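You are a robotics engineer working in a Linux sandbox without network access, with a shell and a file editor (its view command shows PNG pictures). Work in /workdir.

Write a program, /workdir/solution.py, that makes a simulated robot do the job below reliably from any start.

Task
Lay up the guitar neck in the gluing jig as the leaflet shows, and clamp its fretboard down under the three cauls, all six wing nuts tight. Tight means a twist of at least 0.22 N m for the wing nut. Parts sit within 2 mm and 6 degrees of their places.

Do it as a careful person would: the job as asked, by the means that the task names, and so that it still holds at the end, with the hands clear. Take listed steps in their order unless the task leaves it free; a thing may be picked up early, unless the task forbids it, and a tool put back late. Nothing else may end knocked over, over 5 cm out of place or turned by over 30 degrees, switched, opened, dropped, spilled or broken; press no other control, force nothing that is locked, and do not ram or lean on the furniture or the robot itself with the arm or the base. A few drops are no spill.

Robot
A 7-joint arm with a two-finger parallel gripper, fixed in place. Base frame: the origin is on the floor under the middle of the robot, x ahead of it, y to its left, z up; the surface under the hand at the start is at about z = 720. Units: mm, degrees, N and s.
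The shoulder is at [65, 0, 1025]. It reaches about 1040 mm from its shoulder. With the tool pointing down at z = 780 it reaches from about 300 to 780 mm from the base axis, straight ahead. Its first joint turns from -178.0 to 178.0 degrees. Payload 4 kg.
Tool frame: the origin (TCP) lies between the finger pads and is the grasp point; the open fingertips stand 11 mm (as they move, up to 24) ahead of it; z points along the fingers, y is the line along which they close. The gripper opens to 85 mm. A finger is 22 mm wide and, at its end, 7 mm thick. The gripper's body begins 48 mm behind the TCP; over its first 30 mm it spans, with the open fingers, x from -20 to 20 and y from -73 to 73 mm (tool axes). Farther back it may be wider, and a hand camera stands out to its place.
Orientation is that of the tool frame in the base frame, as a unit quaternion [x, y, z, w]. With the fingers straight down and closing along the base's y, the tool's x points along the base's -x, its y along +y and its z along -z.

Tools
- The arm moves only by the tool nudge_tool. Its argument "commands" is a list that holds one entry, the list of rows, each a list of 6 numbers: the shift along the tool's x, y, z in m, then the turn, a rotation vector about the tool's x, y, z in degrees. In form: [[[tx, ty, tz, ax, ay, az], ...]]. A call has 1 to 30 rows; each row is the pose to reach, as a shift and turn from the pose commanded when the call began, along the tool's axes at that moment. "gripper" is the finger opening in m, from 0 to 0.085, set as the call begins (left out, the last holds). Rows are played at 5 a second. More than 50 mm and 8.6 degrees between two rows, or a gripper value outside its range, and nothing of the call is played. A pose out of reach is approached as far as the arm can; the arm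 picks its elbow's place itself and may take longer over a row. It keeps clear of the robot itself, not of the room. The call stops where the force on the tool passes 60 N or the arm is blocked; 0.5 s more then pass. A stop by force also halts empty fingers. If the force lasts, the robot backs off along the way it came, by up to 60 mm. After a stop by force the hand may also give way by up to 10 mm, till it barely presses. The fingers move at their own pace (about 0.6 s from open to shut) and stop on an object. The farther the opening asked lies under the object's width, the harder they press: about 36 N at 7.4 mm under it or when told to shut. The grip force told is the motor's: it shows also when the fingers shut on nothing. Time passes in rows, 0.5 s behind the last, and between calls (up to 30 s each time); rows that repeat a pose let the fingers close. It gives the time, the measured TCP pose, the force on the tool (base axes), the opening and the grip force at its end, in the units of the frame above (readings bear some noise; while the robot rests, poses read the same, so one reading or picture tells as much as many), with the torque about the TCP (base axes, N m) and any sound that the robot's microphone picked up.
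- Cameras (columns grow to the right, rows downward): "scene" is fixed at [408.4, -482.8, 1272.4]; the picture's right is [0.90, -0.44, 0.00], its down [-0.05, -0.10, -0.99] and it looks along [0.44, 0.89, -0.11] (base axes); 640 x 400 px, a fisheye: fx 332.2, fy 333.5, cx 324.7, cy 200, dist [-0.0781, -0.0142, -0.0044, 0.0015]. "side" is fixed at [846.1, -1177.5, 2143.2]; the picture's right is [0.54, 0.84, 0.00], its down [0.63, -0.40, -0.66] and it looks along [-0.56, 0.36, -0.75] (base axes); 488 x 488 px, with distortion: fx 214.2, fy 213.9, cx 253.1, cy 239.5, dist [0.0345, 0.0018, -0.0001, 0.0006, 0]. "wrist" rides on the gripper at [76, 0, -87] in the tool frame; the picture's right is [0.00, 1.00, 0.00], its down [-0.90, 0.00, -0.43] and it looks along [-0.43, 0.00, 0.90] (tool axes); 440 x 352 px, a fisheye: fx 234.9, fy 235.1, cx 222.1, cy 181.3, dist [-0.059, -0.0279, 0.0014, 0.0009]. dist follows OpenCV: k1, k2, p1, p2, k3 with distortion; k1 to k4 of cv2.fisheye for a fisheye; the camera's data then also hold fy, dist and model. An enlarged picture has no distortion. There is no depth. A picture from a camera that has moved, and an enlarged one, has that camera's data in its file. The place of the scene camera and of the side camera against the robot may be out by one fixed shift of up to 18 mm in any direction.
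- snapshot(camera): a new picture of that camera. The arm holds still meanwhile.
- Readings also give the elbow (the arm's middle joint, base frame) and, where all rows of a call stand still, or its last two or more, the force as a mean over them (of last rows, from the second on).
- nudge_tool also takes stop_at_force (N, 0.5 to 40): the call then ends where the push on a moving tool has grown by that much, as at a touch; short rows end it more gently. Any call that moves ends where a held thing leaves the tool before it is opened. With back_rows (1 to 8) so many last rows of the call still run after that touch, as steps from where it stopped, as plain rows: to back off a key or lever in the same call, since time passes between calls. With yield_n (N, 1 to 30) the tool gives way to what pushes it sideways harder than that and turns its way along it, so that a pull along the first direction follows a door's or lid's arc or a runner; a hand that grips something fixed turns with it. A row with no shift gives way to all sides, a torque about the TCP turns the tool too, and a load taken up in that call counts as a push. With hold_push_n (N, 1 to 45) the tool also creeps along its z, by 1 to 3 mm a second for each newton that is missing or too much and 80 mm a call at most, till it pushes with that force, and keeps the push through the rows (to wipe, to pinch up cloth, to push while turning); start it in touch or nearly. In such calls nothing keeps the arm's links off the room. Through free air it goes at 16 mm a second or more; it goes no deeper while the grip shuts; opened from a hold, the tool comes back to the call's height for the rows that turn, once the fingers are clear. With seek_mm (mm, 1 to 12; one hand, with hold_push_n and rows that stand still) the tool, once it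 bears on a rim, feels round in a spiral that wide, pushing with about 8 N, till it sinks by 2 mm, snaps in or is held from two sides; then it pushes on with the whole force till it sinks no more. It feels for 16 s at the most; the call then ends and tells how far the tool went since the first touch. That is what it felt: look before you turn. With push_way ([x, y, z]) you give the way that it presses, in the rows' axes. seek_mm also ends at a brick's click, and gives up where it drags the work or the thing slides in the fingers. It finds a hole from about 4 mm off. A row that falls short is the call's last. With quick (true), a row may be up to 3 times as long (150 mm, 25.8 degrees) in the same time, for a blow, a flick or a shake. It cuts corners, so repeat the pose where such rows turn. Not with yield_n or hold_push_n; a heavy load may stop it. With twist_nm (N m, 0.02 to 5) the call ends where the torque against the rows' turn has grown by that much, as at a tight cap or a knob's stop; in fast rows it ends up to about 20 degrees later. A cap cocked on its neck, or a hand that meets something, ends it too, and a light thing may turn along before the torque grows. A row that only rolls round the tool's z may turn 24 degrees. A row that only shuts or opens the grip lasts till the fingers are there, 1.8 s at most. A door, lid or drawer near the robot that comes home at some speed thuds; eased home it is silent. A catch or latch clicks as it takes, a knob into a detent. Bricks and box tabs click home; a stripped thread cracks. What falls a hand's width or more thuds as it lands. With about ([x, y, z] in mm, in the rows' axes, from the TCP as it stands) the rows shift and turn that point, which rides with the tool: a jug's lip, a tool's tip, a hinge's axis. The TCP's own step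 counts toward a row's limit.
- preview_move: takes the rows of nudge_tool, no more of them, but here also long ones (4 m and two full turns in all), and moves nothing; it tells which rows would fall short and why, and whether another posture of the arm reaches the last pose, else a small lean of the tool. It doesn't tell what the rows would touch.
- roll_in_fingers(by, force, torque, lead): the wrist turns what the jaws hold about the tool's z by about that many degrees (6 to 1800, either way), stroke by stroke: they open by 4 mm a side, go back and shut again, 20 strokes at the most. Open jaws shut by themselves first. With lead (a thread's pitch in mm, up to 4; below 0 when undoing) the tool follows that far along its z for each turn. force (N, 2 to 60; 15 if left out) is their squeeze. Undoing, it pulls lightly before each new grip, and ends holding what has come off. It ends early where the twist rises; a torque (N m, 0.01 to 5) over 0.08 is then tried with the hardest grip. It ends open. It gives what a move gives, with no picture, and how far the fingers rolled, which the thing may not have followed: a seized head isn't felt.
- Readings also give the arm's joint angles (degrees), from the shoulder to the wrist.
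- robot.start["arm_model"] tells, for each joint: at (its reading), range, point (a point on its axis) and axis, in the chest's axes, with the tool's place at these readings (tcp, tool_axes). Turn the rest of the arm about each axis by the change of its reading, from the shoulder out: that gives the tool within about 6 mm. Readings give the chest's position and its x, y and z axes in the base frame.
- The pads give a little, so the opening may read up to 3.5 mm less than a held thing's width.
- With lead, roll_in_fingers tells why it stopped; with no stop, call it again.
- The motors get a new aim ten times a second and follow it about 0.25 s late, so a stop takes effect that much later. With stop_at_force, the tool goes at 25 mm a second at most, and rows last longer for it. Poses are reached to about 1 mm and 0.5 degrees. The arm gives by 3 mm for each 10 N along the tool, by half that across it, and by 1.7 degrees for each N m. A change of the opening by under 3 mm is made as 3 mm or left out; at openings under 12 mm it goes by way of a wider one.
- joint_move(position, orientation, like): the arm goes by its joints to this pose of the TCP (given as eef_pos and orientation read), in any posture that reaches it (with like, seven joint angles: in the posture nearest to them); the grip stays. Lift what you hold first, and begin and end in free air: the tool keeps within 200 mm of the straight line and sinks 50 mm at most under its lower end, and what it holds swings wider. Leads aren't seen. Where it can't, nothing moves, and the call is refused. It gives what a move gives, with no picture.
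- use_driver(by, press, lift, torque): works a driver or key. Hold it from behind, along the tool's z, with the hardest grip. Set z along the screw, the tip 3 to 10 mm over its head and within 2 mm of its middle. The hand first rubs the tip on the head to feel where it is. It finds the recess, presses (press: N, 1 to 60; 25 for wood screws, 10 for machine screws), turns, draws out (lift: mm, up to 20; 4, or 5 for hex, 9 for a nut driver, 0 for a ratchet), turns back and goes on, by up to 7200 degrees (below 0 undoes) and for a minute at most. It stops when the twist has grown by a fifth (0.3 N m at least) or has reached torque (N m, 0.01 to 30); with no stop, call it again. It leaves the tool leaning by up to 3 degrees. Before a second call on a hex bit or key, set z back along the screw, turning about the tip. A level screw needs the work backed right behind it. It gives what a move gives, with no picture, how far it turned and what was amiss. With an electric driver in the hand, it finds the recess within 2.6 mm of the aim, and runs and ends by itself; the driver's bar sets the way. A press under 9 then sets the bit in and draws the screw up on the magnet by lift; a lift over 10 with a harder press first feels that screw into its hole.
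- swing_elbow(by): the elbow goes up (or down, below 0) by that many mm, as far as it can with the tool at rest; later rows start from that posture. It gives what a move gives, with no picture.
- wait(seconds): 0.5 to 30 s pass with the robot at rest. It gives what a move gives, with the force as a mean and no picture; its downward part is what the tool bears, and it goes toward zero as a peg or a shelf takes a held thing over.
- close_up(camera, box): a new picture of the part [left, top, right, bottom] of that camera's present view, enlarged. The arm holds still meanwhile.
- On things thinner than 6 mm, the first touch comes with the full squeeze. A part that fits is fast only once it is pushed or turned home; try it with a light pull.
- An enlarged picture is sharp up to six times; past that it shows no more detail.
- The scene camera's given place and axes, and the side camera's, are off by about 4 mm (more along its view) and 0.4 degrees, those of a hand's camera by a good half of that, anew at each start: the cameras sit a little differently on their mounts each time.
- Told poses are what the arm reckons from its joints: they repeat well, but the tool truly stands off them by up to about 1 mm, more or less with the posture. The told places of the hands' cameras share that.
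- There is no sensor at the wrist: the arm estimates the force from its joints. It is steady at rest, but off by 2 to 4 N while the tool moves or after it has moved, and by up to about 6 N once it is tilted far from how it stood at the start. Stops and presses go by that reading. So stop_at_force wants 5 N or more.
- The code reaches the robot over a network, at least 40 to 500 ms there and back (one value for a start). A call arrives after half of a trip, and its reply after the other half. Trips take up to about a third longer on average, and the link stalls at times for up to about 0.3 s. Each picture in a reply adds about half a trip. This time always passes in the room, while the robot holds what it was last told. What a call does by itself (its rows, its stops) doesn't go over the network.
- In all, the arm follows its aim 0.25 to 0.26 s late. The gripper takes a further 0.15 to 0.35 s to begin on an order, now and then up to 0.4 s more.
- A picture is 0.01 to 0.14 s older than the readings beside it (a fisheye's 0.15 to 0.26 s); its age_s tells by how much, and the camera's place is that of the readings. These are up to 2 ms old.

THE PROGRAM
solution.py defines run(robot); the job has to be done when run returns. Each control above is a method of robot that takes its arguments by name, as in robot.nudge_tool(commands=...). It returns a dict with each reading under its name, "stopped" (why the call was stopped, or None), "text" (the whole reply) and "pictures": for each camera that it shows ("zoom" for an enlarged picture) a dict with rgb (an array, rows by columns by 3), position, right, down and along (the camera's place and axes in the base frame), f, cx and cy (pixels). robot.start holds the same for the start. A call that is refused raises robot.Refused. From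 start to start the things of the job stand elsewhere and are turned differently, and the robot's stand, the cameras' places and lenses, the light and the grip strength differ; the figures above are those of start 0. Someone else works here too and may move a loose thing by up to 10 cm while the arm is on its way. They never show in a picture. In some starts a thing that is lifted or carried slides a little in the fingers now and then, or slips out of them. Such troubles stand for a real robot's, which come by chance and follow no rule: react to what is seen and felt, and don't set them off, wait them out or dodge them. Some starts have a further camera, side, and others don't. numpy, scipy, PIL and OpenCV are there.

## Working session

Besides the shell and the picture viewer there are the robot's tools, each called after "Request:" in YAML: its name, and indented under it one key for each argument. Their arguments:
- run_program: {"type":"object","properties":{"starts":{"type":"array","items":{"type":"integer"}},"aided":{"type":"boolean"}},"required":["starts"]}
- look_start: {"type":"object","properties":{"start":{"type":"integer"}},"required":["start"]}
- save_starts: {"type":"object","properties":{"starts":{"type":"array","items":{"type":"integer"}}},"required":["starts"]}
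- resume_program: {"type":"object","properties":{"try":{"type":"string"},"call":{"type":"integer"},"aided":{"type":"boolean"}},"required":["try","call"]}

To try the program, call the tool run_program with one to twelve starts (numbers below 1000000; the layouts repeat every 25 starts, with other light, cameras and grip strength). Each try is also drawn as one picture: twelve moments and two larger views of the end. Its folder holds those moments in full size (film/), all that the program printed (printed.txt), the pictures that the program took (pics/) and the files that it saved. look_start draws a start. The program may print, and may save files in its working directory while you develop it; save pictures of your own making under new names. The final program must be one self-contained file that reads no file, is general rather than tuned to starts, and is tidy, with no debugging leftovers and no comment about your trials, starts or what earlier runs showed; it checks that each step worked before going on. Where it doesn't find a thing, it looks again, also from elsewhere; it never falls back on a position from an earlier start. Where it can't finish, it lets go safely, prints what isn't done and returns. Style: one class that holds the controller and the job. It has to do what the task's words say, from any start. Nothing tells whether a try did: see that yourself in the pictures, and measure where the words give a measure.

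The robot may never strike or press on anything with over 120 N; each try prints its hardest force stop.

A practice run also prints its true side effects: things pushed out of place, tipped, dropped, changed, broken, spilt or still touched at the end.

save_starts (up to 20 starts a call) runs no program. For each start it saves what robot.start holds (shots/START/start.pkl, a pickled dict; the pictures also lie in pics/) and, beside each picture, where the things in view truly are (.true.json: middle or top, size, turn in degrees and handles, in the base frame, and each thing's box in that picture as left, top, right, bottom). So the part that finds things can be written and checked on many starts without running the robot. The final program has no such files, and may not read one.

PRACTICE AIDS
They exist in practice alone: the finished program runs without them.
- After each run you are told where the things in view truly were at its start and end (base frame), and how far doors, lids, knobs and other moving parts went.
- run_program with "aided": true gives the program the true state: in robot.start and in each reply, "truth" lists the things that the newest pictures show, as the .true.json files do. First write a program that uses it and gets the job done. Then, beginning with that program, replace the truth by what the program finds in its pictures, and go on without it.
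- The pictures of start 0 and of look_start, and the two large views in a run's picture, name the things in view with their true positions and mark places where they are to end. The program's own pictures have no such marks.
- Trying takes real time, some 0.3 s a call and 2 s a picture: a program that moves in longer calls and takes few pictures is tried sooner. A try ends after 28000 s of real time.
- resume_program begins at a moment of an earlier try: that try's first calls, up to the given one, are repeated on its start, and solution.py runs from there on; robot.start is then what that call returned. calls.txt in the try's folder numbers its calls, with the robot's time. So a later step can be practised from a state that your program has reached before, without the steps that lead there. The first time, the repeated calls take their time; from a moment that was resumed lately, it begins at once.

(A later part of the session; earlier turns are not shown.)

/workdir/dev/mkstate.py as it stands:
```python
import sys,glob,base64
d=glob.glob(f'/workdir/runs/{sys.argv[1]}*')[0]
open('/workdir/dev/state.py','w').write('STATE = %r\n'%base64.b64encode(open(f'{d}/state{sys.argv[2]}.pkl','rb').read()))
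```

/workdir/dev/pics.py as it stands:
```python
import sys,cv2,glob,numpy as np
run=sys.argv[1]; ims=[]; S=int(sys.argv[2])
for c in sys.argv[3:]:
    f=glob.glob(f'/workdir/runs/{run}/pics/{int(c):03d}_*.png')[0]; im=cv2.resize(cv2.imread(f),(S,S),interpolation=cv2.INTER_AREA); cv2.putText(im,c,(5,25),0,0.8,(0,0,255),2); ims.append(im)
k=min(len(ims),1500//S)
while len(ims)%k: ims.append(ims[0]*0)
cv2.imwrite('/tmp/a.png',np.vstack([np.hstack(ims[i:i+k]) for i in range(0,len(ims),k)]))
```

Request:
run_program:
  starts: [186,187,188,189,190,191,192,193,194,195,196,197]

```text
start 186: the program ran to its end; ended at 2217 s after 866 calls; force stops 0; side effects: none; picture: runs/067_start186/film.png
truly, at the start (base frame, mm): truss rod middle [477.0, 130.0, 733.0], turned -90.0 degrees; carbon strip middle [362.0, 398.0, 725.0], turned -89.0 degrees; carbon strip middle [545.0, 130.0, 733.0], turned -90.0 degrees; slotted fretboard middle [421.0, 130.0, 731.0], turned -90.0 degrees; bone nut middle [458.0, -300.0, 726.0], turned -176.0 degrees; cork-faced caul middle [471.0, -169.0, 729.0], turned -116.0 degrees; cork-faced caul middle [404.0, -290.0, 729.0], turned -169.0 degrees; cork-faced caul middle [558.0, -299.0, 729.0], turned 81.0 degrees; wing nut middle [562.0, 619.0, 727.0], turned -67.0 degrees; wing nut middle [487.0, 461.0, 729.0], turned 110.0 degrees; wing nut middle [541.0, 362.0, 727.0], turned -86.0 degrees; wing nut middle [702.0, 533.0, 727.0], turned -52.0 degrees; wing nut middle [408.0, 561.0, 727.0], turned -50.0 degrees; wing nut middle [425.0, 398.0, 727.0], turned 151.0 degrees
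truly, at the end (base frame, mm): truss rod middle [641.0, 59.0, 755.0], turned -90.0 degrees; carbon strip middle [655.0, 46.0, 755.0], turned -90.0 degrees; carbon strip middle [627.0, 46.0, 755.0], turned -90.0 degrees; slotted fretboard middle [641.0, 47.0, 763.0], turned -90.0 degrees; bone nut middle [642.0, 279.0, 763.0], turned -90.0 degrees; cork-faced caul middle [641.0, 54.0, 775.0], turned -90.0 degrees; cork-faced caul middle [641.0, -116.0, 775.0], turned -90.0 degrees; cork-faced caul middle [641.0, 224.0, 775.0], turned 90.0 degrees; wing nut middle [594.0, 55.0, 795.0], turned 157.0 degrees; wing nut middle [688.0, 55.0, 795.0], turned -14.0 degrees; wing nut middle [688.0, 225.0, 795.0], turned 99.0 degrees; wing nut middle [688.0, -115.0, 795.0], turned -105.0 degrees; wing nut middle [594.0, 225.0, 795.0], turned -21.0 degrees; wing nut middle [594.0, -115.0, 795.0], turned 122.0 degrees; leaflet middle [853.0, 152.0, 853.0], turned -89.0 degrees
truly, parts that move: tool box lid turns from 0 (shut) to 105 (open) degrees: -0 at the start, -0 to -0 on the way, -0 at the end; right tool box catch turns from 0 (shut) to 100 (open) degrees: -0 at the start, -0 to -0 on the way, -0 at the end
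Trouble: the wing nut is no longer where it was.
Trouble: the wing nut slipped out of the fingers.
Trouble: the wing nut slipped out of the fingers.
The neck is laid up, and all six wing nuts are tight.

start 187: the program ran to its end; ended at 2230 s after 807 calls; force stops 0; side effects: none; picture: runs/067_start187/film.png
truly, at the start (base frame, mm): truss rod middle [477.0, 180.0, 733.0], turned -90.0 degrees; carbon strip middle [511.0, 180.0, 733.0], turned -90.0 degrees; carbon strip middle [545.0, 180.0, 733.0], turned -90.0 degrees; slotted fretboard middle [421.0, 180.0, 731.0], turned -90.0 degrees; bone nut middle [541.0, -44.0, 726.0], turned 130.0 degrees; cork-faced caul middle [495.0, -97.0, 729.0], turned -82.0 degrees; cork-faced caul middle [527.0, -217.0, 729.0], turned -83.0 degrees; cork-faced caul middle [562.0, -279.0, 729.0], turned -97.0 degrees; wing nut middle [389.0, 577.0, 727.0], turned -108.0 degrees; wing nut middle [583.0, 587.0, 727.0], turned 150.0 degrees; wing nut middle [389.0, 654.0, 727.0], turned -12.0 degrees; wing nut middle [441.0, 475.0, 728.0], turned 43.0 degrees; wing nut middle [498.0, 511.0, 729.0], turned 19.0 degrees
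truly, at the end (base frame, mm): truss rod middle [641.0, 109.0, 755.0], turned -90.0 degrees; carbon strip middle [627.0, 94.0, 755.0], turned -90.0 degrees; carbon strip middle [655.0, 96.0, 755.0], turned -90.0 degrees; slotted fretboard middle [641.0, 97.0, 763.0], turned -90.0 degrees; bone nut middle [641.0, 330.0, 763.0], turned 90.0 degrees; cork-faced caul middle [640.0, -64.0, 775.0], turned -90.0 degrees; cork-faced caul middle [641.0, 106.0, 775.0], turned -90.0 degrees; cork-faced caul middle [641.0, 276.0, 775.0], turned -90.0 degrees; wing nut middle [688.0, 275.0, 795.0], turned 92.0 degrees; wing nut middle [594.0, 105.0, 795.0], turned 149.0 degrees; wing nut middle [594.0, 275.0, 795.0], turned 9.0 degrees; wing nut middle [594.0, -65.0, 795.0], turned -40.0 degrees; wing nut middle [688.0, 105.0, 795.0], turned -9.0 degrees; wing nut middle [688.0, -65.0, 795.0], turned -23.0 degrees; leaflet middle [863.0, 178.0, 853.0], turned -82.0 degrees
truly, parts that move: right tool box catch turns from 0 (shut) to 100 (open) degrees: -0 at the start, -0 to -0 on the way, -0 at the end; tool box lid turns from 0 (shut) to 105 (open) degrees: -0 at the start, -0 to -0 on the way, -0 at the end
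Trouble: the truss rod slipped out of the fingers.
The neck is laid up, and all six wing nuts are tight.

start 188: the program ran to its end; ended at 2188 s after 840 calls; force stops 0; side effects: none; picture: runs/067_start188/film.png
truly, at the start (base frame, mm): truss rod middle [477.0, 80.0, 733.0], turned -90.0 degrees; carbon strip middle [511.0, 80.0, 733.0], turned -90.0 degrees; carbon strip middle [550.0, 126.0, 730.0], turned -87.0 degrees; slotted fretboard middle [421.0, 80.0, 731.0], turned -90.0 degrees; bone nut middle [535.0, -131.0, 726.0], turned 82.0 degrees; cork-faced caul middle [601.0, -323.0, 729.0], turned -162.0 degrees; cork-faced caul middle [443.0, -208.0, 729.0], turned 69.0 degrees; cork-faced caul middle [515.0, -348.0, 729.0], turned 32.0 degrees; wing nut middle [647.0, 471.0, 727.0], turned 88.0 degrees; wing nut middle [379.0, 496.0, 727.0], turned -107.0 degrees; wing nut middle [527.0, 493.0, 727.0], turned 167.0 degrees; wing nut middle [358.0, 119.0, 727.0], turned -66.0 degrees; wing nut middle [488.0, 405.0, 728.0], turned 172.0 degrees; wing nut middle [453.0, 512.0, 727.0], turned 62.0 degrees
truly, at the end (base frame, mm): truss rod middle [641.0, 8.0, 755.0], turned -90.0 degrees; carbon strip middle [627.0, -5.0, 755.0], turned -90.0 degrees; carbon strip middle [655.0, -5.0, 755.0], turned -90.0 degrees; slotted fretboard middle [641.0, -3.0, 763.0], turned -90.0 degrees; bone nut middle [640.0, 230.0, 763.0], turned 90.0 degrees; cork-faced caul middle [640.0, 6.0, 775.0], turned -90.0 degrees; cork-faced caul middle [641.0, -164.0, 775.0], turned 90.0 degrees; cork-faced caul middle [641.0, 176.0, 775.0], turned 90.0 degrees; wing nut middle [594.0, -165.0, 795.0], turned -54.0 degrees; wing nut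 middle [688.0, 175.0, 795.0], turned 127.0 degrees; wing nut middle [594.0, 175.0, 795.0], turned -19.0 degrees; wing nut middle [594.0, 5.0, 795.0], turned -33.0 degrees; wing nut middle [688.0, -165.0, 795.0], turned 93.0 degrees; wing nut middle [688.0, 5.0, 795.0], turned -91.0 degrees; leaflet middle [847.0, 1.0, 853.0], turned -89.0 degrees
truly, parts that move: tool box lid turns from 0 (shut) to 105 (open) degrees: -0 at the start, -0 to -0 on the way, -0 at the end; right tool box catch turns from 0 (shut) to 100 (open) degrees: -0 at the start, -0 to -0 on the way, -0 at the end
Trouble: the wing nut is no longer where it was.
The neck is laid up, and all six wing nuts are tight.

start 189: the program ran to its end; ended at 2387 s after 949 calls; force stops 0; side effects: none; picture: runs/067_start189/film.png
truly, at the start (base frame, mm): truss rod middle [577.0, 80.0, 733.0], turned -90.0 degrees; carbon strip middle [611.0, 80.0, 733.0], turned -90.0 degrees; carbon strip middle [645.0, 80.0, 733.0], turned -90.0 degrees; slotted fretboard middle [521.0, 80.0, 731.0], turned -90.0 degrees; bone nut middle [466.0, -135.0, 726.0], turned -170.0 degrees; cork-faced caul middle [582.0, -185.0, 729.0], turned -96.0 degrees; cork-faced caul middle [575.0, -259.0, 729.0], turned -116.0 degrees; cork-faced caul middle [661.0, -342.0, 729.0], turned 77.0 degrees; wing nut middle [480.0, 350.0, 727.0], turned 74.0 degrees; wing nut middle [577.0, 433.0, 728.0], turned 153.0 degrees; wing nut middle [641.0, 559.0, 727.0], turned -108.0 degrees; wing nut middle [510.0, 497.0, 727.0], turned -176.0 degrees; wing nut middle [649.0, 314.0, 727.0], turned 12.0 degrees; wing nut middle [726.0, 461.0, 727.0], turned -65.0 degrees
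truly, at the end (base frame, mm): truss rod middle [741.0, 8.0, 755.0], turned -90.0 degrees; carbon strip middle [727.0, -4.0, 755.0], turned -90.0 degrees; carbon strip middle [755.0, -4.0, 755.0], turned -90.0 degrees; slotted fretboard middle [741.0, -3.0, 763.0], turned -90.0 degrees; bone nut middle [741.0, 230.0, 763.0], turned 89.0 degrees; cork-faced caul middle [742.0, 5.0, 775.0], turned -90.0 degrees; cork-faced caul middle [741.0, 176.0, 775.0], turned -90.0 degrees; cork-faced caul middle [741.0, -164.0, 775.0], turned 90.0 degrees; wing nut middle [788.0, 175.0, 795.0], turned -102.0 degrees; wing nut middle [788.0, 5.0, 795.0], turned -111.0 degrees; wing nut middle [694.0, -165.0, 795.0], turned -94.0 degrees; wing nut middle [694.0, 175.0, 795.0], turned 165.0 degrees; wing nut middle [788.0, -165.0, 795.0], turned 1.0 degrees; wing nut middle [694.0, 5.0, 795.0], turned -11.0 degrees; leaflet middle [936.0, 41.0, 853.0], turned -91.0 degrees
truly, parts that move: tool box lid turns from 0 (shut) to 105 (open) degrees: -0 at the start, -0 to -0 on the way, -0 at the end
Trouble: the fretboard slipped out of the fingers.
Trouble: the wing nut slipped out of the fingers.
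Trouble: the fingers slid off a wing nut.
Trouble: the wing nut slipped out of the fingers.
The neck is laid up, and all six wing nuts are tight.

start 190: the program ran to its end; ended at 2068 s after 801 calls; force stops 0; side effects: none; picture: runs/067_start190/film.png
truly, at the start (base frame, mm): truss rod middle [245.0, 429.0, 733.0], turned -45.0 degrees; carbon strip middle [269.0, 453.0, 733.0], turned -45.0 degrees; carbon strip middle [293.0, 477.0, 733.0], turned -45.0 degrees; slotted fretboard middle [206.0, 390.0, 731.0], turned -45.0 degrees; bone nut middle [448.0, 278.0, 726.0], turned -175.0 degrees; cork-faced caul middle [672.0, 249.0, 729.0], turned 165.0 degrees; cork-faced caul middle [440.0, 186.0, 729.0], turned 120.0 degrees; cork-faced caul middle [534.0, 122.0, 729.0], turned 4.0 degrees; wing nut middle [-82.0, 739.0, 727.0], turned 119.0 degrees; wing nut middle [76.0, 721.0, 727.0], turned -33.0 degrees; wing nut middle [118.0, 829.0, 727.0], turned 179.0 degrees; wing nut middle [94.0, 614.0, 727.0], turned 42.0 degrees; wing nut middle [8.0, 661.0, 728.0], turned -61.0 degrees; wing nut middle [0.0, 553.0, 727.0], turned 65.0 degrees
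truly, at the end (base frame, mm): truss rod middle [412.0, 495.0, 755.0], turned -45.0 degrees; carbon strip middle [411.0, 475.0, 755.0], turned -45.0 degrees; carbon strip middle [431.0, 495.0, 755.0], turned -45.0 degrees; slotted fretboard middle [420.0, 487.0, 763.0], turned -45.0 degrees; bone nut middle [255.0, 651.0, 763.0], turned 135.0 degrees; cork-faced caul middle [415.0, 492.0, 775.0], turned 135.0 degrees; cork-faced caul middle [535.0, 372.0, 775.0], turned 135.0 degrees; cork-faced caul middle [294.0, 613.0, 775.0], turned -45.0 degrees; wing nut middle [501.0, 339.0, 795.0], turned 8.0 degrees; wing nut middle [448.0, 525.0, 795.0], turned 52.0 degrees; wing nut middle [568.0, 405.0, 795.0], turned 66.0 degrees; wing nut middle [327.0, 646.0, 795.0], turned 73.0 degrees; wing nut middle [381.0, 459.0, 795.0], turned -162.0 degrees; wing nut middle [261.0, 579.0, 795.0], turned 9.0 degrees; leaflet middle [482.0, 728.0, 853.0], turned -39.0 degrees
truly, parts that move: tool box lid turns from 0 (shut) to 105 (open) degrees: -0 at the start, -0 to -0 on the way, -0 at the end
The neck is laid up, and all six wing nuts are tight.

start 191: the program ran to its end; ended at 2219 s after 835 calls; force stops 1, the hardest at 60 N; side effects: none; picture: runs/067_start191/film.png
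truly, at the start (base frame, mm): truss rod middle [422.0, 323.0, 733.0], turned -45.0 degrees; carbon strip middle [446.0, 347.0, 733.0], turned -45.0 degrees; carbon strip middle [470.0, 371.0, 733.0], turned -45.0 degrees; slotted fretboard middle [383.0, 283.0, 731.0], turned -45.0 degrees; bone nut middle [576.0, 305.0, 726.0], turned 43.0 degrees; cork-faced caul middle [645.0, 133.0, 729.0], turned -45.0 degrees; cork-faced caul middle [700.0, 64.0, 729.0], turned 145.0 degrees; cork-faced caul middle [770.0, 22.0, 729.0], turned 161.0 degrees; wing nut middle [272.0, 695.0, 727.0], turned -131.0 degrees; wing nut middle [141.0, 706.0, 727.0], turned 138.0 degrees; wing nut middle [297.0, 542.0, 727.0], turned -43.0 degrees; wing nut middle [213.0, 650.0, 727.0], turned 134.0 degrees; wing nut middle [178.0, 564.0, 728.0], turned -39.0 degrees; wing nut middle [132.0, 650.0, 727.0], turned -139.0 degrees
truly, at the end (base frame, mm): truss rod middle [589.0, 388.0, 755.0], turned -45.0 degrees; carbon strip middle [589.0, 369.0, 755.0], turned -45.0 degrees; carbon strip middle [608.0, 389.0, 755.0], turned -45.0 degrees; slotted fretboard middle [597.0, 381.0, 763.0], turned -45.0 degrees; bone nut middle [432.0, 545.0, 763.0], turned -45.0 degrees; cork-faced caul middle [471.0, 506.0, 775.0], turned -45.0 degrees; cork-faced caul middle [591.0, 387.0, 775.0], turned 135.0 degrees; cork-faced caul middle [711.0, 266.0, 775.0], turned 135.0 degrees; wing nut middle [678.0, 232.0, 795.0], turned -161.0 degrees; wing nut middle [745.0, 299.0, 795.0], turned -115.0 degrees; wing nut middle [504.0, 539.0, 795.0], turned 87.0 degrees; wing nut middle [624.0, 419.0, 795.0], turned -110.0 degrees; wing nut middle [558.0, 353.0, 795.0], turned -163.0 degrees; wing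 nut middle [438.0, 473.0, 795.0], turned -171.0 degrees; leaflet middle [708.0, 572.0, 853.0], turned -50.0 degrees
truly, parts that move: tool box lid turns from 0 (shut) to 105 (open) degrees: -0 at the start, -0 to -0 on the way, -0 at the end; right tool box catch turns from 0 (shut) to 100 (open) degrees: -0 at the start, -0 to -0 on the way, -0 at the end
The neck is laid up, and all six wing nuts are tight.

start 192: the program ran to its end; ended at 848 s after 357 calls; force stops 0; side effects: none; picture: runs/067_start192/film.png
truly, at the start (base frame, mm): truss rod middle [281.0, 394.0, 733.0], turned -45.0 degrees; carbon strip middle [305.0, 418.0, 733.0], turned -45.0 degrees; carbon strip middle [329.0, 442.0, 733.0], turned -45.0 degrees; slotted fretboard middle [241.0, 354.0, 731.0], turned -45.0 degrees; cork-faced caul middle [445.0, 172.0, 729.0], turned -42.0 degrees; cork-faced caul middle [589.0, 101.0, 729.0], turned -66.0 degrees; cork-faced caul middle [536.0, 187.0, 729.0], turned -53.0 degrees; wing nut middle [61.0, 545.0, 727.0], turned -132.0 degrees
truly, at the end (base frame, mm): truss rod middle [309.0, 404.0, 737.0], turned -45.0 degrees; carbon strip middle [305.0, 417.0, 733.0], turned -45.0 degrees; carbon strip middle [329.0, 442.0, 733.0], turned -45.0 degrees; slotted fretboard middle [241.0, 354.0, 731.0], turned -45.0 degrees; bone nut middle [714.0, 260.0, 726.0], turned 116.0 degrees; cork-faced caul middle [445.0, 172.0, 729.0], turned -42.0 degrees; cork-faced caul middle [589.0, 101.0, 729.0], turned -66.0 degrees; cork-faced caul middle [536.0, 187.0, 729.0], turned -53.0 degrees; wing nut middle [-115.0, 706.0, 727.0], turned 138.0 degrees; wing nut middle [110.0, 754.0, 727.0], turned 31.0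 degrees; wing nut middle [-52.0, 640.0, 727.0], turned -12.0 degrees; wing nut middle [-36.0, 574.0, 727.0], turned 125.0 degrees; wing nut middle [61.0, 545.0, 727.0], turned -132.0 degrees; wing nut middle [68.0, 782.0, 727.0], turned -117.0 degrees; leaflet middle [519.0, 698.0, 853.0], turned -49.0 degrees
Trouble: the truss rod slipped out of the fingers.
Trouble: the fingers did not shut on the truss rod.
Trouble: the fingers did not shut on the truss rod.
Trouble: the fingers did not shut on the truss rod.
Trouble: the fingers did not shut on the truss rod.
Trouble: the fingers did not shut on the truss rod.
Trouble: the fingers did not shut on the truss rod.
Trouble: the truss rod does not come to lie well.
Not done: the truss rod, a carbon strip, a carbon strip, the fretboard, the bone nut, a caul, a caul, a caul, a wing nut, a wing nut, tightening a pair of wing nuts, a wing nut, a wing nut, tightening a pair of wing nuts, a wing nut, a wing nut, tightening a pair of wing nuts, checking a pair of wing nuts, checking a pair of wing nuts, checking a pair of wing nuts, checking the bone nut.

start 193: the program ran to its end; ended at 2218 s after 784 calls; force stops 0; side effects: none; picture: runs/067_start193/film.png
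truly, at the start (base frame, mm): truss rod middle [427.0, 80.0, 733.0], turned -90.0 degrees; carbon strip middle [461.0, 80.0, 733.0], turned -90.0 degrees; carbon strip middle [495.0, 80.0, 733.0], turned -90.0 degrees; slotted fretboard middle [371.0, 80.0, 731.0], turned -90.0 degrees; bone nut middle [309.0, -155.0, 726.0], turned -177.0 degrees; cork-faced caul middle [619.0, -330.0, 729.0], turned -122.0 degrees; cork-faced caul middle [412.0, -269.0, 729.0], turned -70.0 degrees; cork-faced caul middle [451.0, -347.0, 729.0], turned 79.0 degrees; wing nut middle [307.0, 225.0, 727.0], turned -61.0 degrees; wing nut middle [330.0, 370.0, 727.0], turned 71.0 degrees; wing nut middle [465.0, 452.0, 727.0], turned 109.0 degrees; wing nut middle [402.0, 523.0, 727.0], turned 73.0 degrees; wing nut middle [532.0, 521.0, 727.0], turned 34.0 degrees; wing nut middle [540.0, 452.0, 727.0], turned 148.0 degrees
truly, at the end (base frame, mm): truss rod middle [591.0, 9.0, 755.0], turned -90.0 degrees; carbon strip middle [577.0, -5.0, 755.0], turned -90.0 degrees; carbon strip middle [605.0, -4.0, 755.0], turned -90.0 degrees; slotted fretboard middle [591.0, -3.0, 763.0], turned -90.0 degrees; bone nut middle [592.0, 230.0, 763.0], turned -90.0 degrees; cork-faced caul middle [591.0, 5.0, 775.0], turned -90.0 degrees; cork-faced caul middle [591.0, -166.0, 775.0], turned -90.0 degrees; cork-faced caul middle [592.0, 174.0, 775.0], turned 90.0 degrees; wing nut middle [544.0, 5.0, 795.0], turned 149.0 degrees; wing nut middle [638.0, 5.0, 795.0], turned -30.0 degrees; wing nut middle [544.0, -165.0, 795.0], turned -2.0 degrees; wing nut middle [638.0, 175.0, 795.0], turned 2.0 degrees; wing nut middle [638.0, -165.0, 795.0], turned 4.0 degrees; wing nut middle [544.0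, 175.0, 795.0], turned -31.0 degrees; leaflet middle [796.0, 99.0, 853.0], turned -86.0 degrees
truly, parts that move: tool box lid turns from 0 (shut) to 105 (open) degrees: -0 at the start, -0 to -0 on the way, -0 at the end; right tool box catch turns from 0 (shut) to 100 (open) degrees: -0 at the start, -0 to -0 on the way, -0 at the end
Trouble: the wing nut is no longer where it was.
The neck is laid up, and all six wing nuts are tight.

start 194: the program ran to its end; ended at 2162 s after 767 calls; force stops 0; side effects: none; picture: runs/067_start194/film.png
truly, at the start (base frame, mm): truss rod middle [316.0, 429.0, 733.0], turned -45.0 degrees; carbon strip middle [340.0, 453.0, 733.0], turned -45.0 degrees; carbon strip middle [364.0, 477.0, 733.0], turned -45.0 degrees; slotted fretboard middle [277.0, 390.0, 731.0], turned -45.0 degrees; bone nut middle [696.0, 263.0, 726.0], turned 82.0 degrees; cork-faced caul middle [550.0, 281.0, 729.0], turned -121.0 degrees; cork-faced caul middle [582.0, 104.0, 729.0], turned 123.0 degrees; cork-faced caul middle [516.0, 161.0, 729.0], turned 130.0 degrees; wing nut middle [-37.0, 633.0, 727.0], turned -41.0 degrees; wing nut middle [147.0, 643.0, 729.0], turned -155.0 degrees; wing nut middle [24.0, 749.0, 727.0], turned -65.0 degrees; wing nut middle [104.0, 779.0, 727.0], turned 16.0 degrees; wing nut middle [-18.0, 692.0, 727.0], turned 117.0 degrees; wing nut middle [58.0, 566.0, 726.0], turned -76.0 degrees
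truly, at the end (base frame, mm): truss rod middle [483.0, 495.0, 755.0], turned -45.0 degrees; carbon strip middle [482.0, 476.0, 755.0], turned -45.0 degrees; carbon strip middle [502.0, 495.0, 755.0], turned -45.0 degrees; slotted fretboard middle [492.0, 487.0, 763.0], turned -45.0 degrees; bone nut middle [327.0, 651.0, 763.0], turned 135.0 degrees; cork-faced caul middle [606.0, 372.0, 775.0], turned -45.0 degrees; cork-faced caul middle [366.0, 612.0, 775.0], turned 135.0 degrees; cork-faced caul middle [486.0, 491.0, 775.0], turned 135.0 degrees; wing nut middle [398.0, 646.0, 795.0], turned 163.0 degrees; wing nut middle [332.0, 579.0, 795.0], turned 169.0 degrees; wing nut middle [572.0, 339.0, 795.0], turned 163.0 degrees; wing nut middle [639.0, 405.0, 795.0], turned 53.0 degrees; wing nut middle [452.0, 459.0, 795.0], turned -22.0 degrees; wing nut middle [518.0, 525.0, 795.0], turned -131.0 degrees; leaflet middle [579.0, 671.0, 853.0], turned -49.0 degrees
truly, parts that move: tool box lid turns from 0 (shut) to 105 (open) degrees: -0 at the start, -0 to -0 on the way, -0 at the end
The neck is laid up, and all six wing nuts are tight.

start 195: the program ran to its end; ended at 2205 s after 837 calls; force stops 0; side effects: none; picture: runs/067_start195/film.png
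truly, at the start (base frame, mm): truss rod middle [281.0, 394.0, 733.0], turned -45.0 degrees; carbon strip middle [305.0, 418.0, 733.0], turned -45.0 degrees; carbon strip middle [329.0, 442.0, 733.0], turned -45.0 degrees; slotted fretboard middle [241.0, 354.0, 731.0], turned -45.0 degrees; bone nut middle [700.0, 269.0, 726.0], turned 75.0 degrees; cork-faced caul middle [492.0, 220.0, 729.0], turned -43.0 degrees; cork-faced caul middle [490.0, 150.0, 729.0], turned 134.0 degrees; cork-faced caul middle [575.0, 94.0, 729.0], turned 58.0 degrees; wing nut middle [146.0, 590.0, 727.0], turned 18.0 degrees; wing nut middle [140.0, 828.0, 727.0], turned -167.0 degrees; wing nut middle [-71.0, 670.0, 727.0], turned -154.0 degrees; wing nut middle [-7.0, 686.0, 727.0], turned 98.0 degrees; wing nut middle [33.0, 547.0, 731.0], turned 150.0 degrees; wing nut middle [76.0, 597.0, 729.0], turned -135.0 degrees; leaflet middle [596.0, 602.0, 853.0], turned -48.0 degrees
truly, at the end (base frame, mm): truss rod middle [447.0, 459.0, 755.0], turned -45.0 degrees; carbon strip middle [447.0, 440.0, 755.0], turned -45.0 degrees; carbon strip middle [466.0, 460.0, 755.0], turned -45.0 degrees; slotted fretboard middle [456.0, 451.0, 763.0], turned -45.0 degrees; bone nut middle [291.0, 616.0, 763.0], turned 135.0 degrees; cork-faced caul middle [449.0, 457.0, 775.0], turned -45.0 degrees; cork-faced caul middle [570.0, 336.0, 775.0], turned 135.0 degrees; cork-faced caul middle [330.0, 577.0, 775.0], turned 135.0 degrees; wing nut middle [363.0, 610.0, 795.0], turned 70.0 degrees; wing nut middle [537.0, 303.0, 795.0], turned -180.0 degrees; wing nut middle [483.0, 490.0, 795.0], turned -6.0 degrees; wing nut middle [417.0, 423.0, 795.0], turned 2.0 degrees; wing nut middle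 [296.0, 544.0, 795.0], turned 22.0 degrees; wing nut middle [603.0, 370.0, 795.0], turned 142.0 degrees; leaflet middle [596.0, 602.0, 853.0], turned -48.0 degrees
truly, parts that move: tool box lid turns from 0 (shut) to 105 (open) degrees: -0 at the start, -0 to -0 on the way, -0 at the end
Trouble: the wing nut is no longer where it was.
The neck is laid up, and all six wing nuts are tight.

start 196: the program ran to its end; ended at 2069 s after 821 calls; force stops 0; side effects: none; picture: runs/067_start196/film.png
truly, at the start (base frame, mm): truss rod middle [316.0, 358.0, 733.0], turned -45.0 degrees; carbon strip middle [340.0, 382.0, 733.0], turned -45.0 degrees; carbon strip middle [364.0, 407.0, 733.0], turned -45.0 degrees; slotted fretboard middle [277.0, 319.0, 731.0], turned -45.0 degrees; bone nut middle [578.0, 192.0, 726.0], turned -147.0 degrees; cork-faced caul middle [509.0, 126.0, 729.0], turned -37.0 degrees; cork-faced caul middle [555.0, 99.0, 729.0], turned -49.0 degrees; cork-faced caul middle [606.0, 29.0, 729.0], turned -22.0 degrees; wing nut middle [188.0, 575.0, 727.0], turned -147.0 degrees; wing nut middle [187.0, 766.0, 727.0], turned 12.0 degrees; wing nut middle [103.0, 659.0, 727.0], turned -123.0 degrees; wing nut middle [24.0, 669.0, 727.0], turned -12.0 degrees; wing nut middle [13.0, 540.0, 727.0], turned -120.0 degrees; wing nut middle [47.0, 485.0, 727.0], turned -105.0 degrees
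truly, at the end (base frame, mm): truss rod middle [483.0, 424.0, 755.0], turned -45.0 degrees; carbon strip middle [482.0, 404.0, 755.0], turned -45.0 degrees; carbon strip middle [502.0, 425.0, 755.0], turned -45.0 degrees; slotted fretboard middle [491.0, 416.0, 763.0], turned -45.0 degrees; bone nut middle [326.0, 581.0, 763.0], turned 135.0 degrees; cork-faced caul middle [605.0, 302.0, 775.0], turned -45.0 degrees; cork-faced caul middle [485.0, 422.0, 775.0], turned -45.0 degrees; cork-faced caul middle [364.0, 542.0, 775.0], turned -45.0 degrees; wing nut middle [639.0, 334.0, 795.0], turned 133.0 degrees; wing nut middle [518.0, 455.0, 795.0], turned 33.0 degrees; wing nut middle [452.0, 388.0, 795.0], turned 176.0 degrees; wing nut middle [398.0, 575.0, 795.0], turned 79.0 degrees; wing nut middle [572.0, 268.0, 795.0], turned -5.0 degrees; wing nut middle [332.0, 508.0, 795.0], turned -153.0 degrees; leaflet middle [542.0, 661.0, 853.0], turned -36.0 degrees
truly, parts that move: tool box lid turns from 0 (shut) to 105 (open) degrees: -0 at the start, -0 to -0 on the way, -0 at the end; right tool box catch turns from 0 (shut) to 100 (open) degrees: -0 at the start, -0 to -0 on the way, -0 at the end
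The neck is laid up, and all six wing nuts are tight.

start 197: the program ran to its end; ended at 2154 s after 818 calls; force stops 0; side effects: none; picture: runs/067_start197/film.png
truly, at the start (base frame, mm): truss rod middle [352.0, 394.0, 733.0], turned -45.0 degrees; carbon strip middle [376.0, 418.0, 733.0], turned -45.0 degrees; carbon strip middle [400.0, 442.0, 733.0], turned -45.0 degrees; slotted fretboard middle [312.0, 354.0, 731.0], turned -45.0 degrees; bone nut middle [641.0, 177.0, 726.0], turned -37.0 degrees; cork-faced caul middle [536.0, 161.0, 729.0], turned -14.0 degrees; cork-faced caul middle [731.0, 193.0, 729.0], turned 116.0 degrees; cork-faced caul middle [613.0, 70.0, 729.0], turned -62.0 degrees; wing nut middle [197.0, 598.0, 727.0], turned -63.0 degrees; wing nut middle [183.0, 708.0, 727.0], turned 42.0 degrees; wing nut middle [230.0, 625.0, 727.0], turned -50.0 degrees; wing nut middle [112.0, 522.0, 727.0], turned -143.0 degrees
truly, at the end (base frame, mm): truss rod middle [518.0, 459.0, 755.0], turned -45.0 degrees; carbon strip middle [517.0, 440.0, 755.0], turned -45.0 degrees; carbon strip middle [537.0, 460.0, 755.0], turned -45.0 degrees; slotted fretboard middle [526.0, 451.0, 763.0], turned -45.0 degrees; bone nut middle [361.0, 615.0, 763.0], turned -44.0 degrees; cork-faced caul middle [521.0, 457.0, 775.0], turned -45.0 degrees; cork-faced caul middle [641.0, 336.0, 775.0], turned 135.0 degrees; cork-faced caul middle [401.0, 577.0, 775.0], turned -45.0 degrees; wing nut middle [554.0, 490.0, 795.0], turned 37.0 degrees; wing nut middle [674.0, 370.0, 795.0], turned 67.0 degrees; wing nut middle [607.0, 303.0, 795.0], turned -25.0 degrees; wing nut middle [434.0, 610.0, 795.0], turned 152.0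 degrees; wing nut middle [367.0, 544.0, 795.0], turned -136.0 degrees; wing nut middle [487.0, 423.0, 795.0], turned -155.0 degrees; leaflet middle [645.0, 608.0, 853.0], turned -41.0 degrees
truly, parts that move: tool box lid turns from 0 (shut) to 105 (open) degrees: -0 at the start, -0 to -0 on the way, -0 at the end
Trouble: the wing nut is no longer where it was.
The neck is laid up, and all six wing nuts are tight.
```

```bash
cd /workdir; cat dev/fin.py | head -30; ls runs/067_start192; sed -n 1,130p runs/067_start192/calls.txt | cut -c1-170 | tail -100; grep -n -i "stop\|60 N" runs/067_start191/calls.txt | grep -vi "stop_at\|twist" | head
```

```text
import sys,glob,ast,numpy as np
for d in sorted(glob.glob(f'/workdir/runs/{sys.argv[1]}_*')):
    L=[l for l in open(d+'/log.txt') if l.startswith('FINAL')]
    if not L: print(d,'none'); continue
    T=ast.literal_eval(L[0][6:]); out={}
    G={'truss ro':[(-3.3,0,35.5)],'carbon s':[(10,14,35.5),(10,-14,35.5)],'slotted ':[(7.95,0,43.5)],'bone nut':[(-224.8,0,43)],'cork-fac':[(x,0,55.5) for x in(-170,0,170)],'wing nut':[(x,y,75) for x in(-170,0,170) for y in(-47,47)]}
    for n,c,t in T:
        if n in G:
            e=min((np.array(c)-g for g in G[n]),key=np.linalg.norm); out.setdefault(n[:4],[]).append(np.r_[e,t])
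    print(d[-7:],' '.join(f"{k}{len(v)} {np.array(v)[np.abs(np.array(v)[:,:3]).argmax(0),[0,1,2]].round(1).tolist()}{'' if not np.array(v)[:,3].any() else np.array(v)[:,3].astype(int).tolist()}" for k,v in out.items()).replace(', ',','))
calls.txt
film
film.png
pics
printed.txt
solution.py
31 67.7 s close_up
32 70.5 s nudge_tool
33 70.6 s close_up
34 73.2 s nudge_tool
35 73.3 s close_up
36 75.9 s nudge_tool
37 76.0 s close_up
38 78.3 s nudge_tool
39 78.5 s close_up
40 81.5 s nudge_tool
41 81.6 s close_up
42 84.2 s nudge_tool
43 84.3 s close_up
44 87.2 s nudge_tool
45 87.4 s close_up
46 111.1 s nudge_tool
47 111.2 s close_up
48 113.8 s nudge_tool
49 113.9 s close_up
50 117.1 s nudge_tool
51 117.3 s close_up
52 119.0 s nudge_tool
53 119.2 s close_up
54 124.5 s nudge_tool
55 124.7 s close_up
56 127.1 s nudge_tool
57 128.4 s nudge_tool
58 129.8 s nudge_tool
59 131.4 s nudge_tool
60 132.7 s nudge_tool
61 134.3 s nudge_tool
62 138.8 s nudge_tool
63 138.9 s close_up
64 141.7 s nudge_tool
65 141.8 s close_up
66 144.4 s nudge_tool
67 144.5 s close_up
68 147.1 s nudge_tool
69 147.2 s close_up
70 149.6 s nudge_tool
71 149.7 s close_up
72 152.7 s nudge_tool
73 152.8 s close_up
74 155.4 s nudge_tool
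75 155.5 s close_up
76 158.3 s nudge_tool
77 158.4 s close_up
78 180.4 s nudge_tool
79 180.6 s close_up
80 184.2 s nudge_tool
81 184.3 s close_up
82 187.7 s nudge_tool
83 189.8 s swing_elbow
84 189.9 s close_up
85 192.0 s nudge_tool
86 192.1 s close_up
87 197.5 s nudge_tool
88 197.7 s close_up
89 200.2 s nudge_tool
90 205.8 s nudge_tool
91 207.0 s nudge_tool
92 208.7 s nudge_tool
93 212.5 s nudge_tool
94 212.7 s close_up
95 215.4 s nudge_tool
96 215.6 s close_up
97 218.2 s nudge_tool
98 218.3 s close_up
99 220.9 s nudge_tool
100 221.0 s close_up
101 223.4 s nudge_tool
102 223.5 s close_up
103 226.4 s nudge_tool
104 226.6 s close_up
105 229.1 s nudge_tool
106 229.3 s close_up
107 232.0 s nudge_tool
108 232.2 s close_up
109 254.6 s nudge_tool
110 254.7 s close_up
111 258.7 s nudge_tool
112 258.8 s close_up
113 262.2 s nudge_tool
114 264.3 s swing_elbow
115 264.4 s close_up
116 266.5 s nudge_tool
117 266.6 s close_up
118 272.1 s nudge_tool
119 272.3 s close_up
120 274.7 s nudge_tool
121 280.4 s nudge_tool
122 281.8 s nudge_tool
123 283.4 s nudge_tool
124 287.3 s nudge_tool
125 287.5 s close_up
126 290.2 s nudge_tool
127 290.4 s close_up
128 292.9 s nudge_tool
129 293.1 s close_up
130 295.6 s nudge_tool
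```

View /workdir/runs/067_start192/film.png

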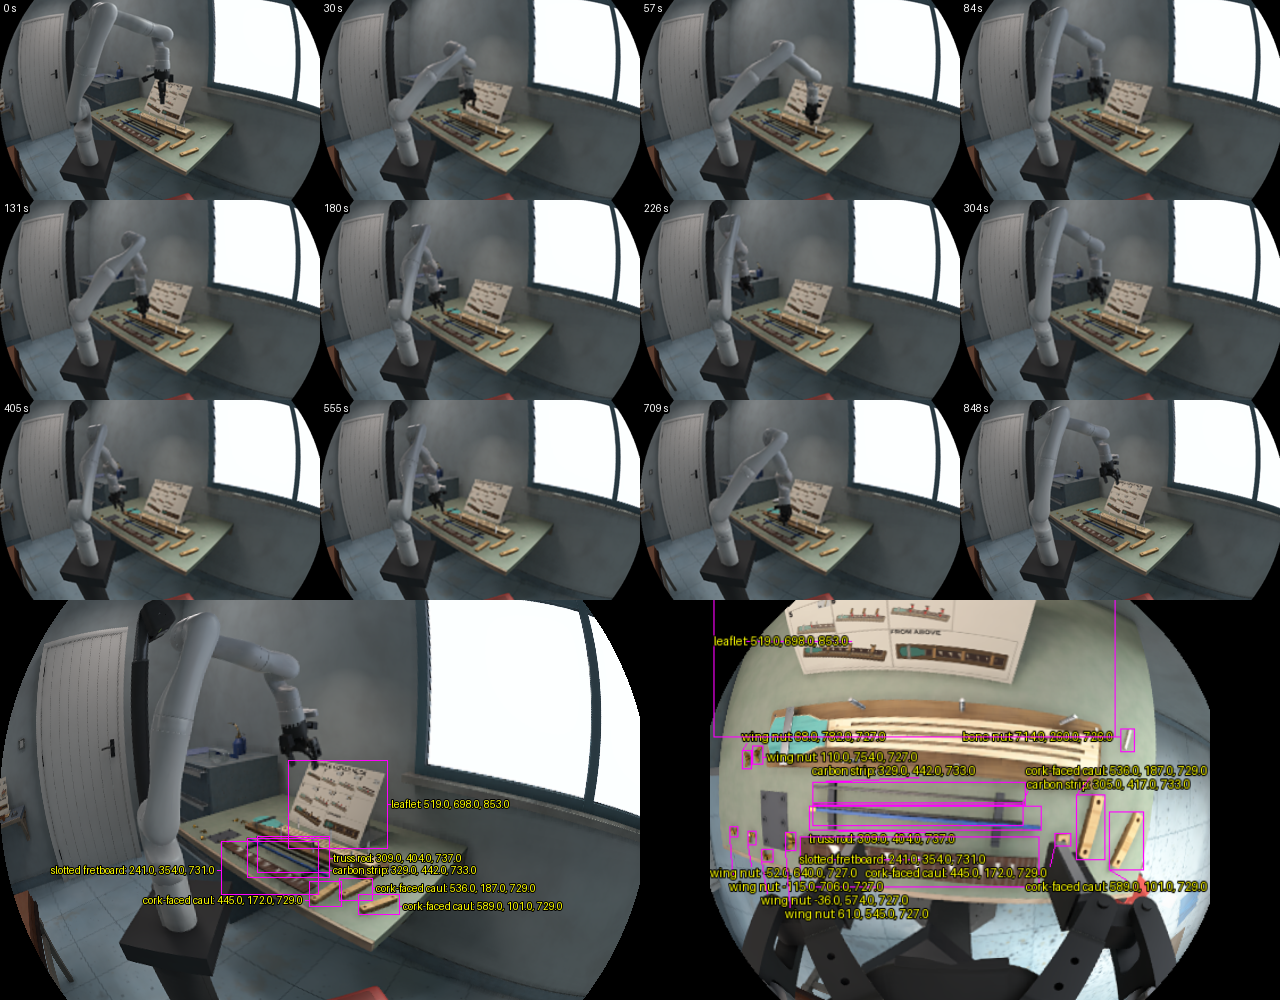

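```bash
cd /workdir; ls runs/067_start192/pics | grep png | sed -n 28,48p | tr '\n' ' '; cat dev/exp_a.py; cat dev/t62.py | head -40; ls runs | grep "start\(17\|42\|167\)$"; cat runs/067_start191/printed.txt; grep -n -v "nudge_tool$\|close_up$" runs/067_start191/calls.txt | head -20
```

```text
081_zoom.png 083_zoom.png 085_zoom.png 088_zoom.png 090_zoom.png 092_zoom.png 095_zoom.png 097_zoom.png 100_zoom.png 102_zoom.png 105_zoom.png 108_zoom.png 110_zoom.png 118_zoom.png 120_zoom.png 122_zoom.png 124_zoom.png 126_zoom.png 129_zoom.png 131_zoom.png 133_zoom.png def watch(job, spy):
    carry=job.carry
    def c(pose):
        carry(pose); job.shoot(apply(job.tool,(10,0,20)),130); K=job.held.part.kind
        p=SimpleNamespace(kind=K,pose=job.tool@job.held.grip); c0=centre(p)
        T=[(apply(inverse(job.frame),t['centre']),t) for t in spy.truth if t['name'].endswith(K.name)]
        if T:
            c1,t=min(T,key=lambda q:np.linalg.norm(q[0]-c0)); d=c1-c0-[0,0,0.5]+(apply(p.pose,(9,0,0))-p.pose[:3,3] if K is ROD else 0)
            tilt=t['tilt']-np.degrees(np.arccos(min(p.pose[2,2],1)))
            if abs(d).max()>2.2 or abs(tilt)>(6 if K is NUT else 2): print(f'  [{spy.n}] INHAND',K.name,d.round(1),'tilt',round(tilt))
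    job.carry=c
def run(robot):
    spy, job, say = begin(robot); watch(job, spy); attempt = job.attempt
    def a(step, *args):
        ok = attempt(step, *args); say(step.__name__); return ok
    job.attempt = a
    try:
        job.work()
        for x in (-170, 170): job.look((x, 0, 60), 260, 300)
        print('FINAL', [(t['name'][:8], apply(inverse(job.frame), t['centre']).round(1).tolist(), t['tilt']) for t in spy.truth])
    except Exception: traceback.print_exc(file=__import__('sys').stdout)
from t60 import *
run='060_start24'
N=sorted(int(f.split('/')[-1].split('_')[0]) for f in glob.glob(f'/workdir/runs/{run}/pics/*zoom.png'))
j=setup(run,N[2:9]); V0=[j.as_view(pic(run,k)) for k in (230,232,234,236,238,240,242,244)]; bench_col(j,V0); j.parts=[]
F=j.spot(BONE,V0,(-660,460,-340,150),[]); print([(centre(p).round(),round(float(p.score),2)) for p in F])
for S in ((247,249),(271,273),(295,297)):
    V=[j.as_view(pic(run,k)) for k in S]; j.close_views=lambda g:V; j.parts=[]
    g=min(F,key=lambda p:centre(p)[1]); 
    p=j.settle(g,V); print(S,centre(p).round(1),p.pose[2,:3].round(2),p.share,p.score)
    p=j.measure(g); print('  ->',centre(p).round(1),bottom(p).round(1),len(j.free_grasps(p,(0,90))))
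047_start17
054_start42
062_start167
The neck is laid up, and all six wing nuts are tight.
2:2 4.5 s snapshot
15:15 33.4 s swing_elbow
251:251 557.5 s swing_elbow
269:269 599.6 s swing_elbow
324:324 773.8 s swing_elbow
338:338 803.1 s swing_elbow
386:386 952.9 s joint_move
449:449 1115.1 s swing_elbow
459:459 1140.4 s swing_elbow
517:517 1337.0 s swing_elbow
540:540 1388.1 s swing_elbow
550:550 1412.2 s swing_elbow
648:648 1690.4 s swing_elbow
731:731 1941.8 s swing_elbow
```

```bash
cd /workdir; python3 dev/pics.py 067_start192 375 $(ls runs/067_start192/pics | grep png | sed -n 40,47p | cut -d_ -f1); cat dev/t60.py; python3 dev/mkstate.py 062_start167 $(ls runs/062_start167 | grep state | sed 's/state//;s/.pkl//' | sort -n | head -1)
```

```text
# replay a survey from a run's own pictures (unaided runs)
from off import *
import json
def pic(run,n):
    f=glob.glob(f'/workdir/runs/{run}/pics/{n:03d}_*.png')[0]; p=json.load(open(f[:-3]+'json')); p['rgb']=cv2.imread(f)[...,::-1].copy(); return p
def setup(run,calib):
    n=int(run.split('start')[1]); j=mkjob(n); o,ex,ey,a=frame(truth(n%25)); j.frame=move(*o,720)@turn(z=a); j.gap=85
    V=[j.as_view(pic(run,k)) for k in calib]
    for m in range(2,len(V)+1): j.calibrate(V[:m],1.0)
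    print('share',j.calibrate(V,0.5),to_step(j.mount_error)); return j
if __name__=='__main__':
    run='060_start150'; j=setup(run,[10,12,15,19,22,24,27])
    V0=[j.as_view(pic(run,k)) for k in (37,40,43,45,48,50,53,55)]; bench_col(j,V0); print(j.bench_colour)
    for S in ([37,40,43,45,48,50,53,55],[196,198,200,202,204,206,209,212],[196,198,200,202,204,206,209,211]):
        V=[j.as_view(pic(run,k)) for k in S]; j.parts=[]
        for sort in (CAUL,NUT,BONE):
            F=j.spot(sort,V,(-660,460,-340,150),j.parts); j.parts+=F[:sort.count]
            print(sort.name,[(centre(p)[:2].round().tolist(),round(float(p.score),2)) for p in F])
        print([round(washed_out(v.picture),2) for v in V])
    V=[j.as_view(pic(run,k)) for k in (55,211,212)]
    ims=[]
    for v in V:
        ims+= [v.picture['rgb'],j.image_of(BONE,v),np.clip(v.tones[0]+.5,0,1),np.clip(v.tones[1]*2+.5,0,1),np.clip(v.tones[2]*2+.5,0,1)]
    show(ims,5,'/tmp/a.png',0.7)
```

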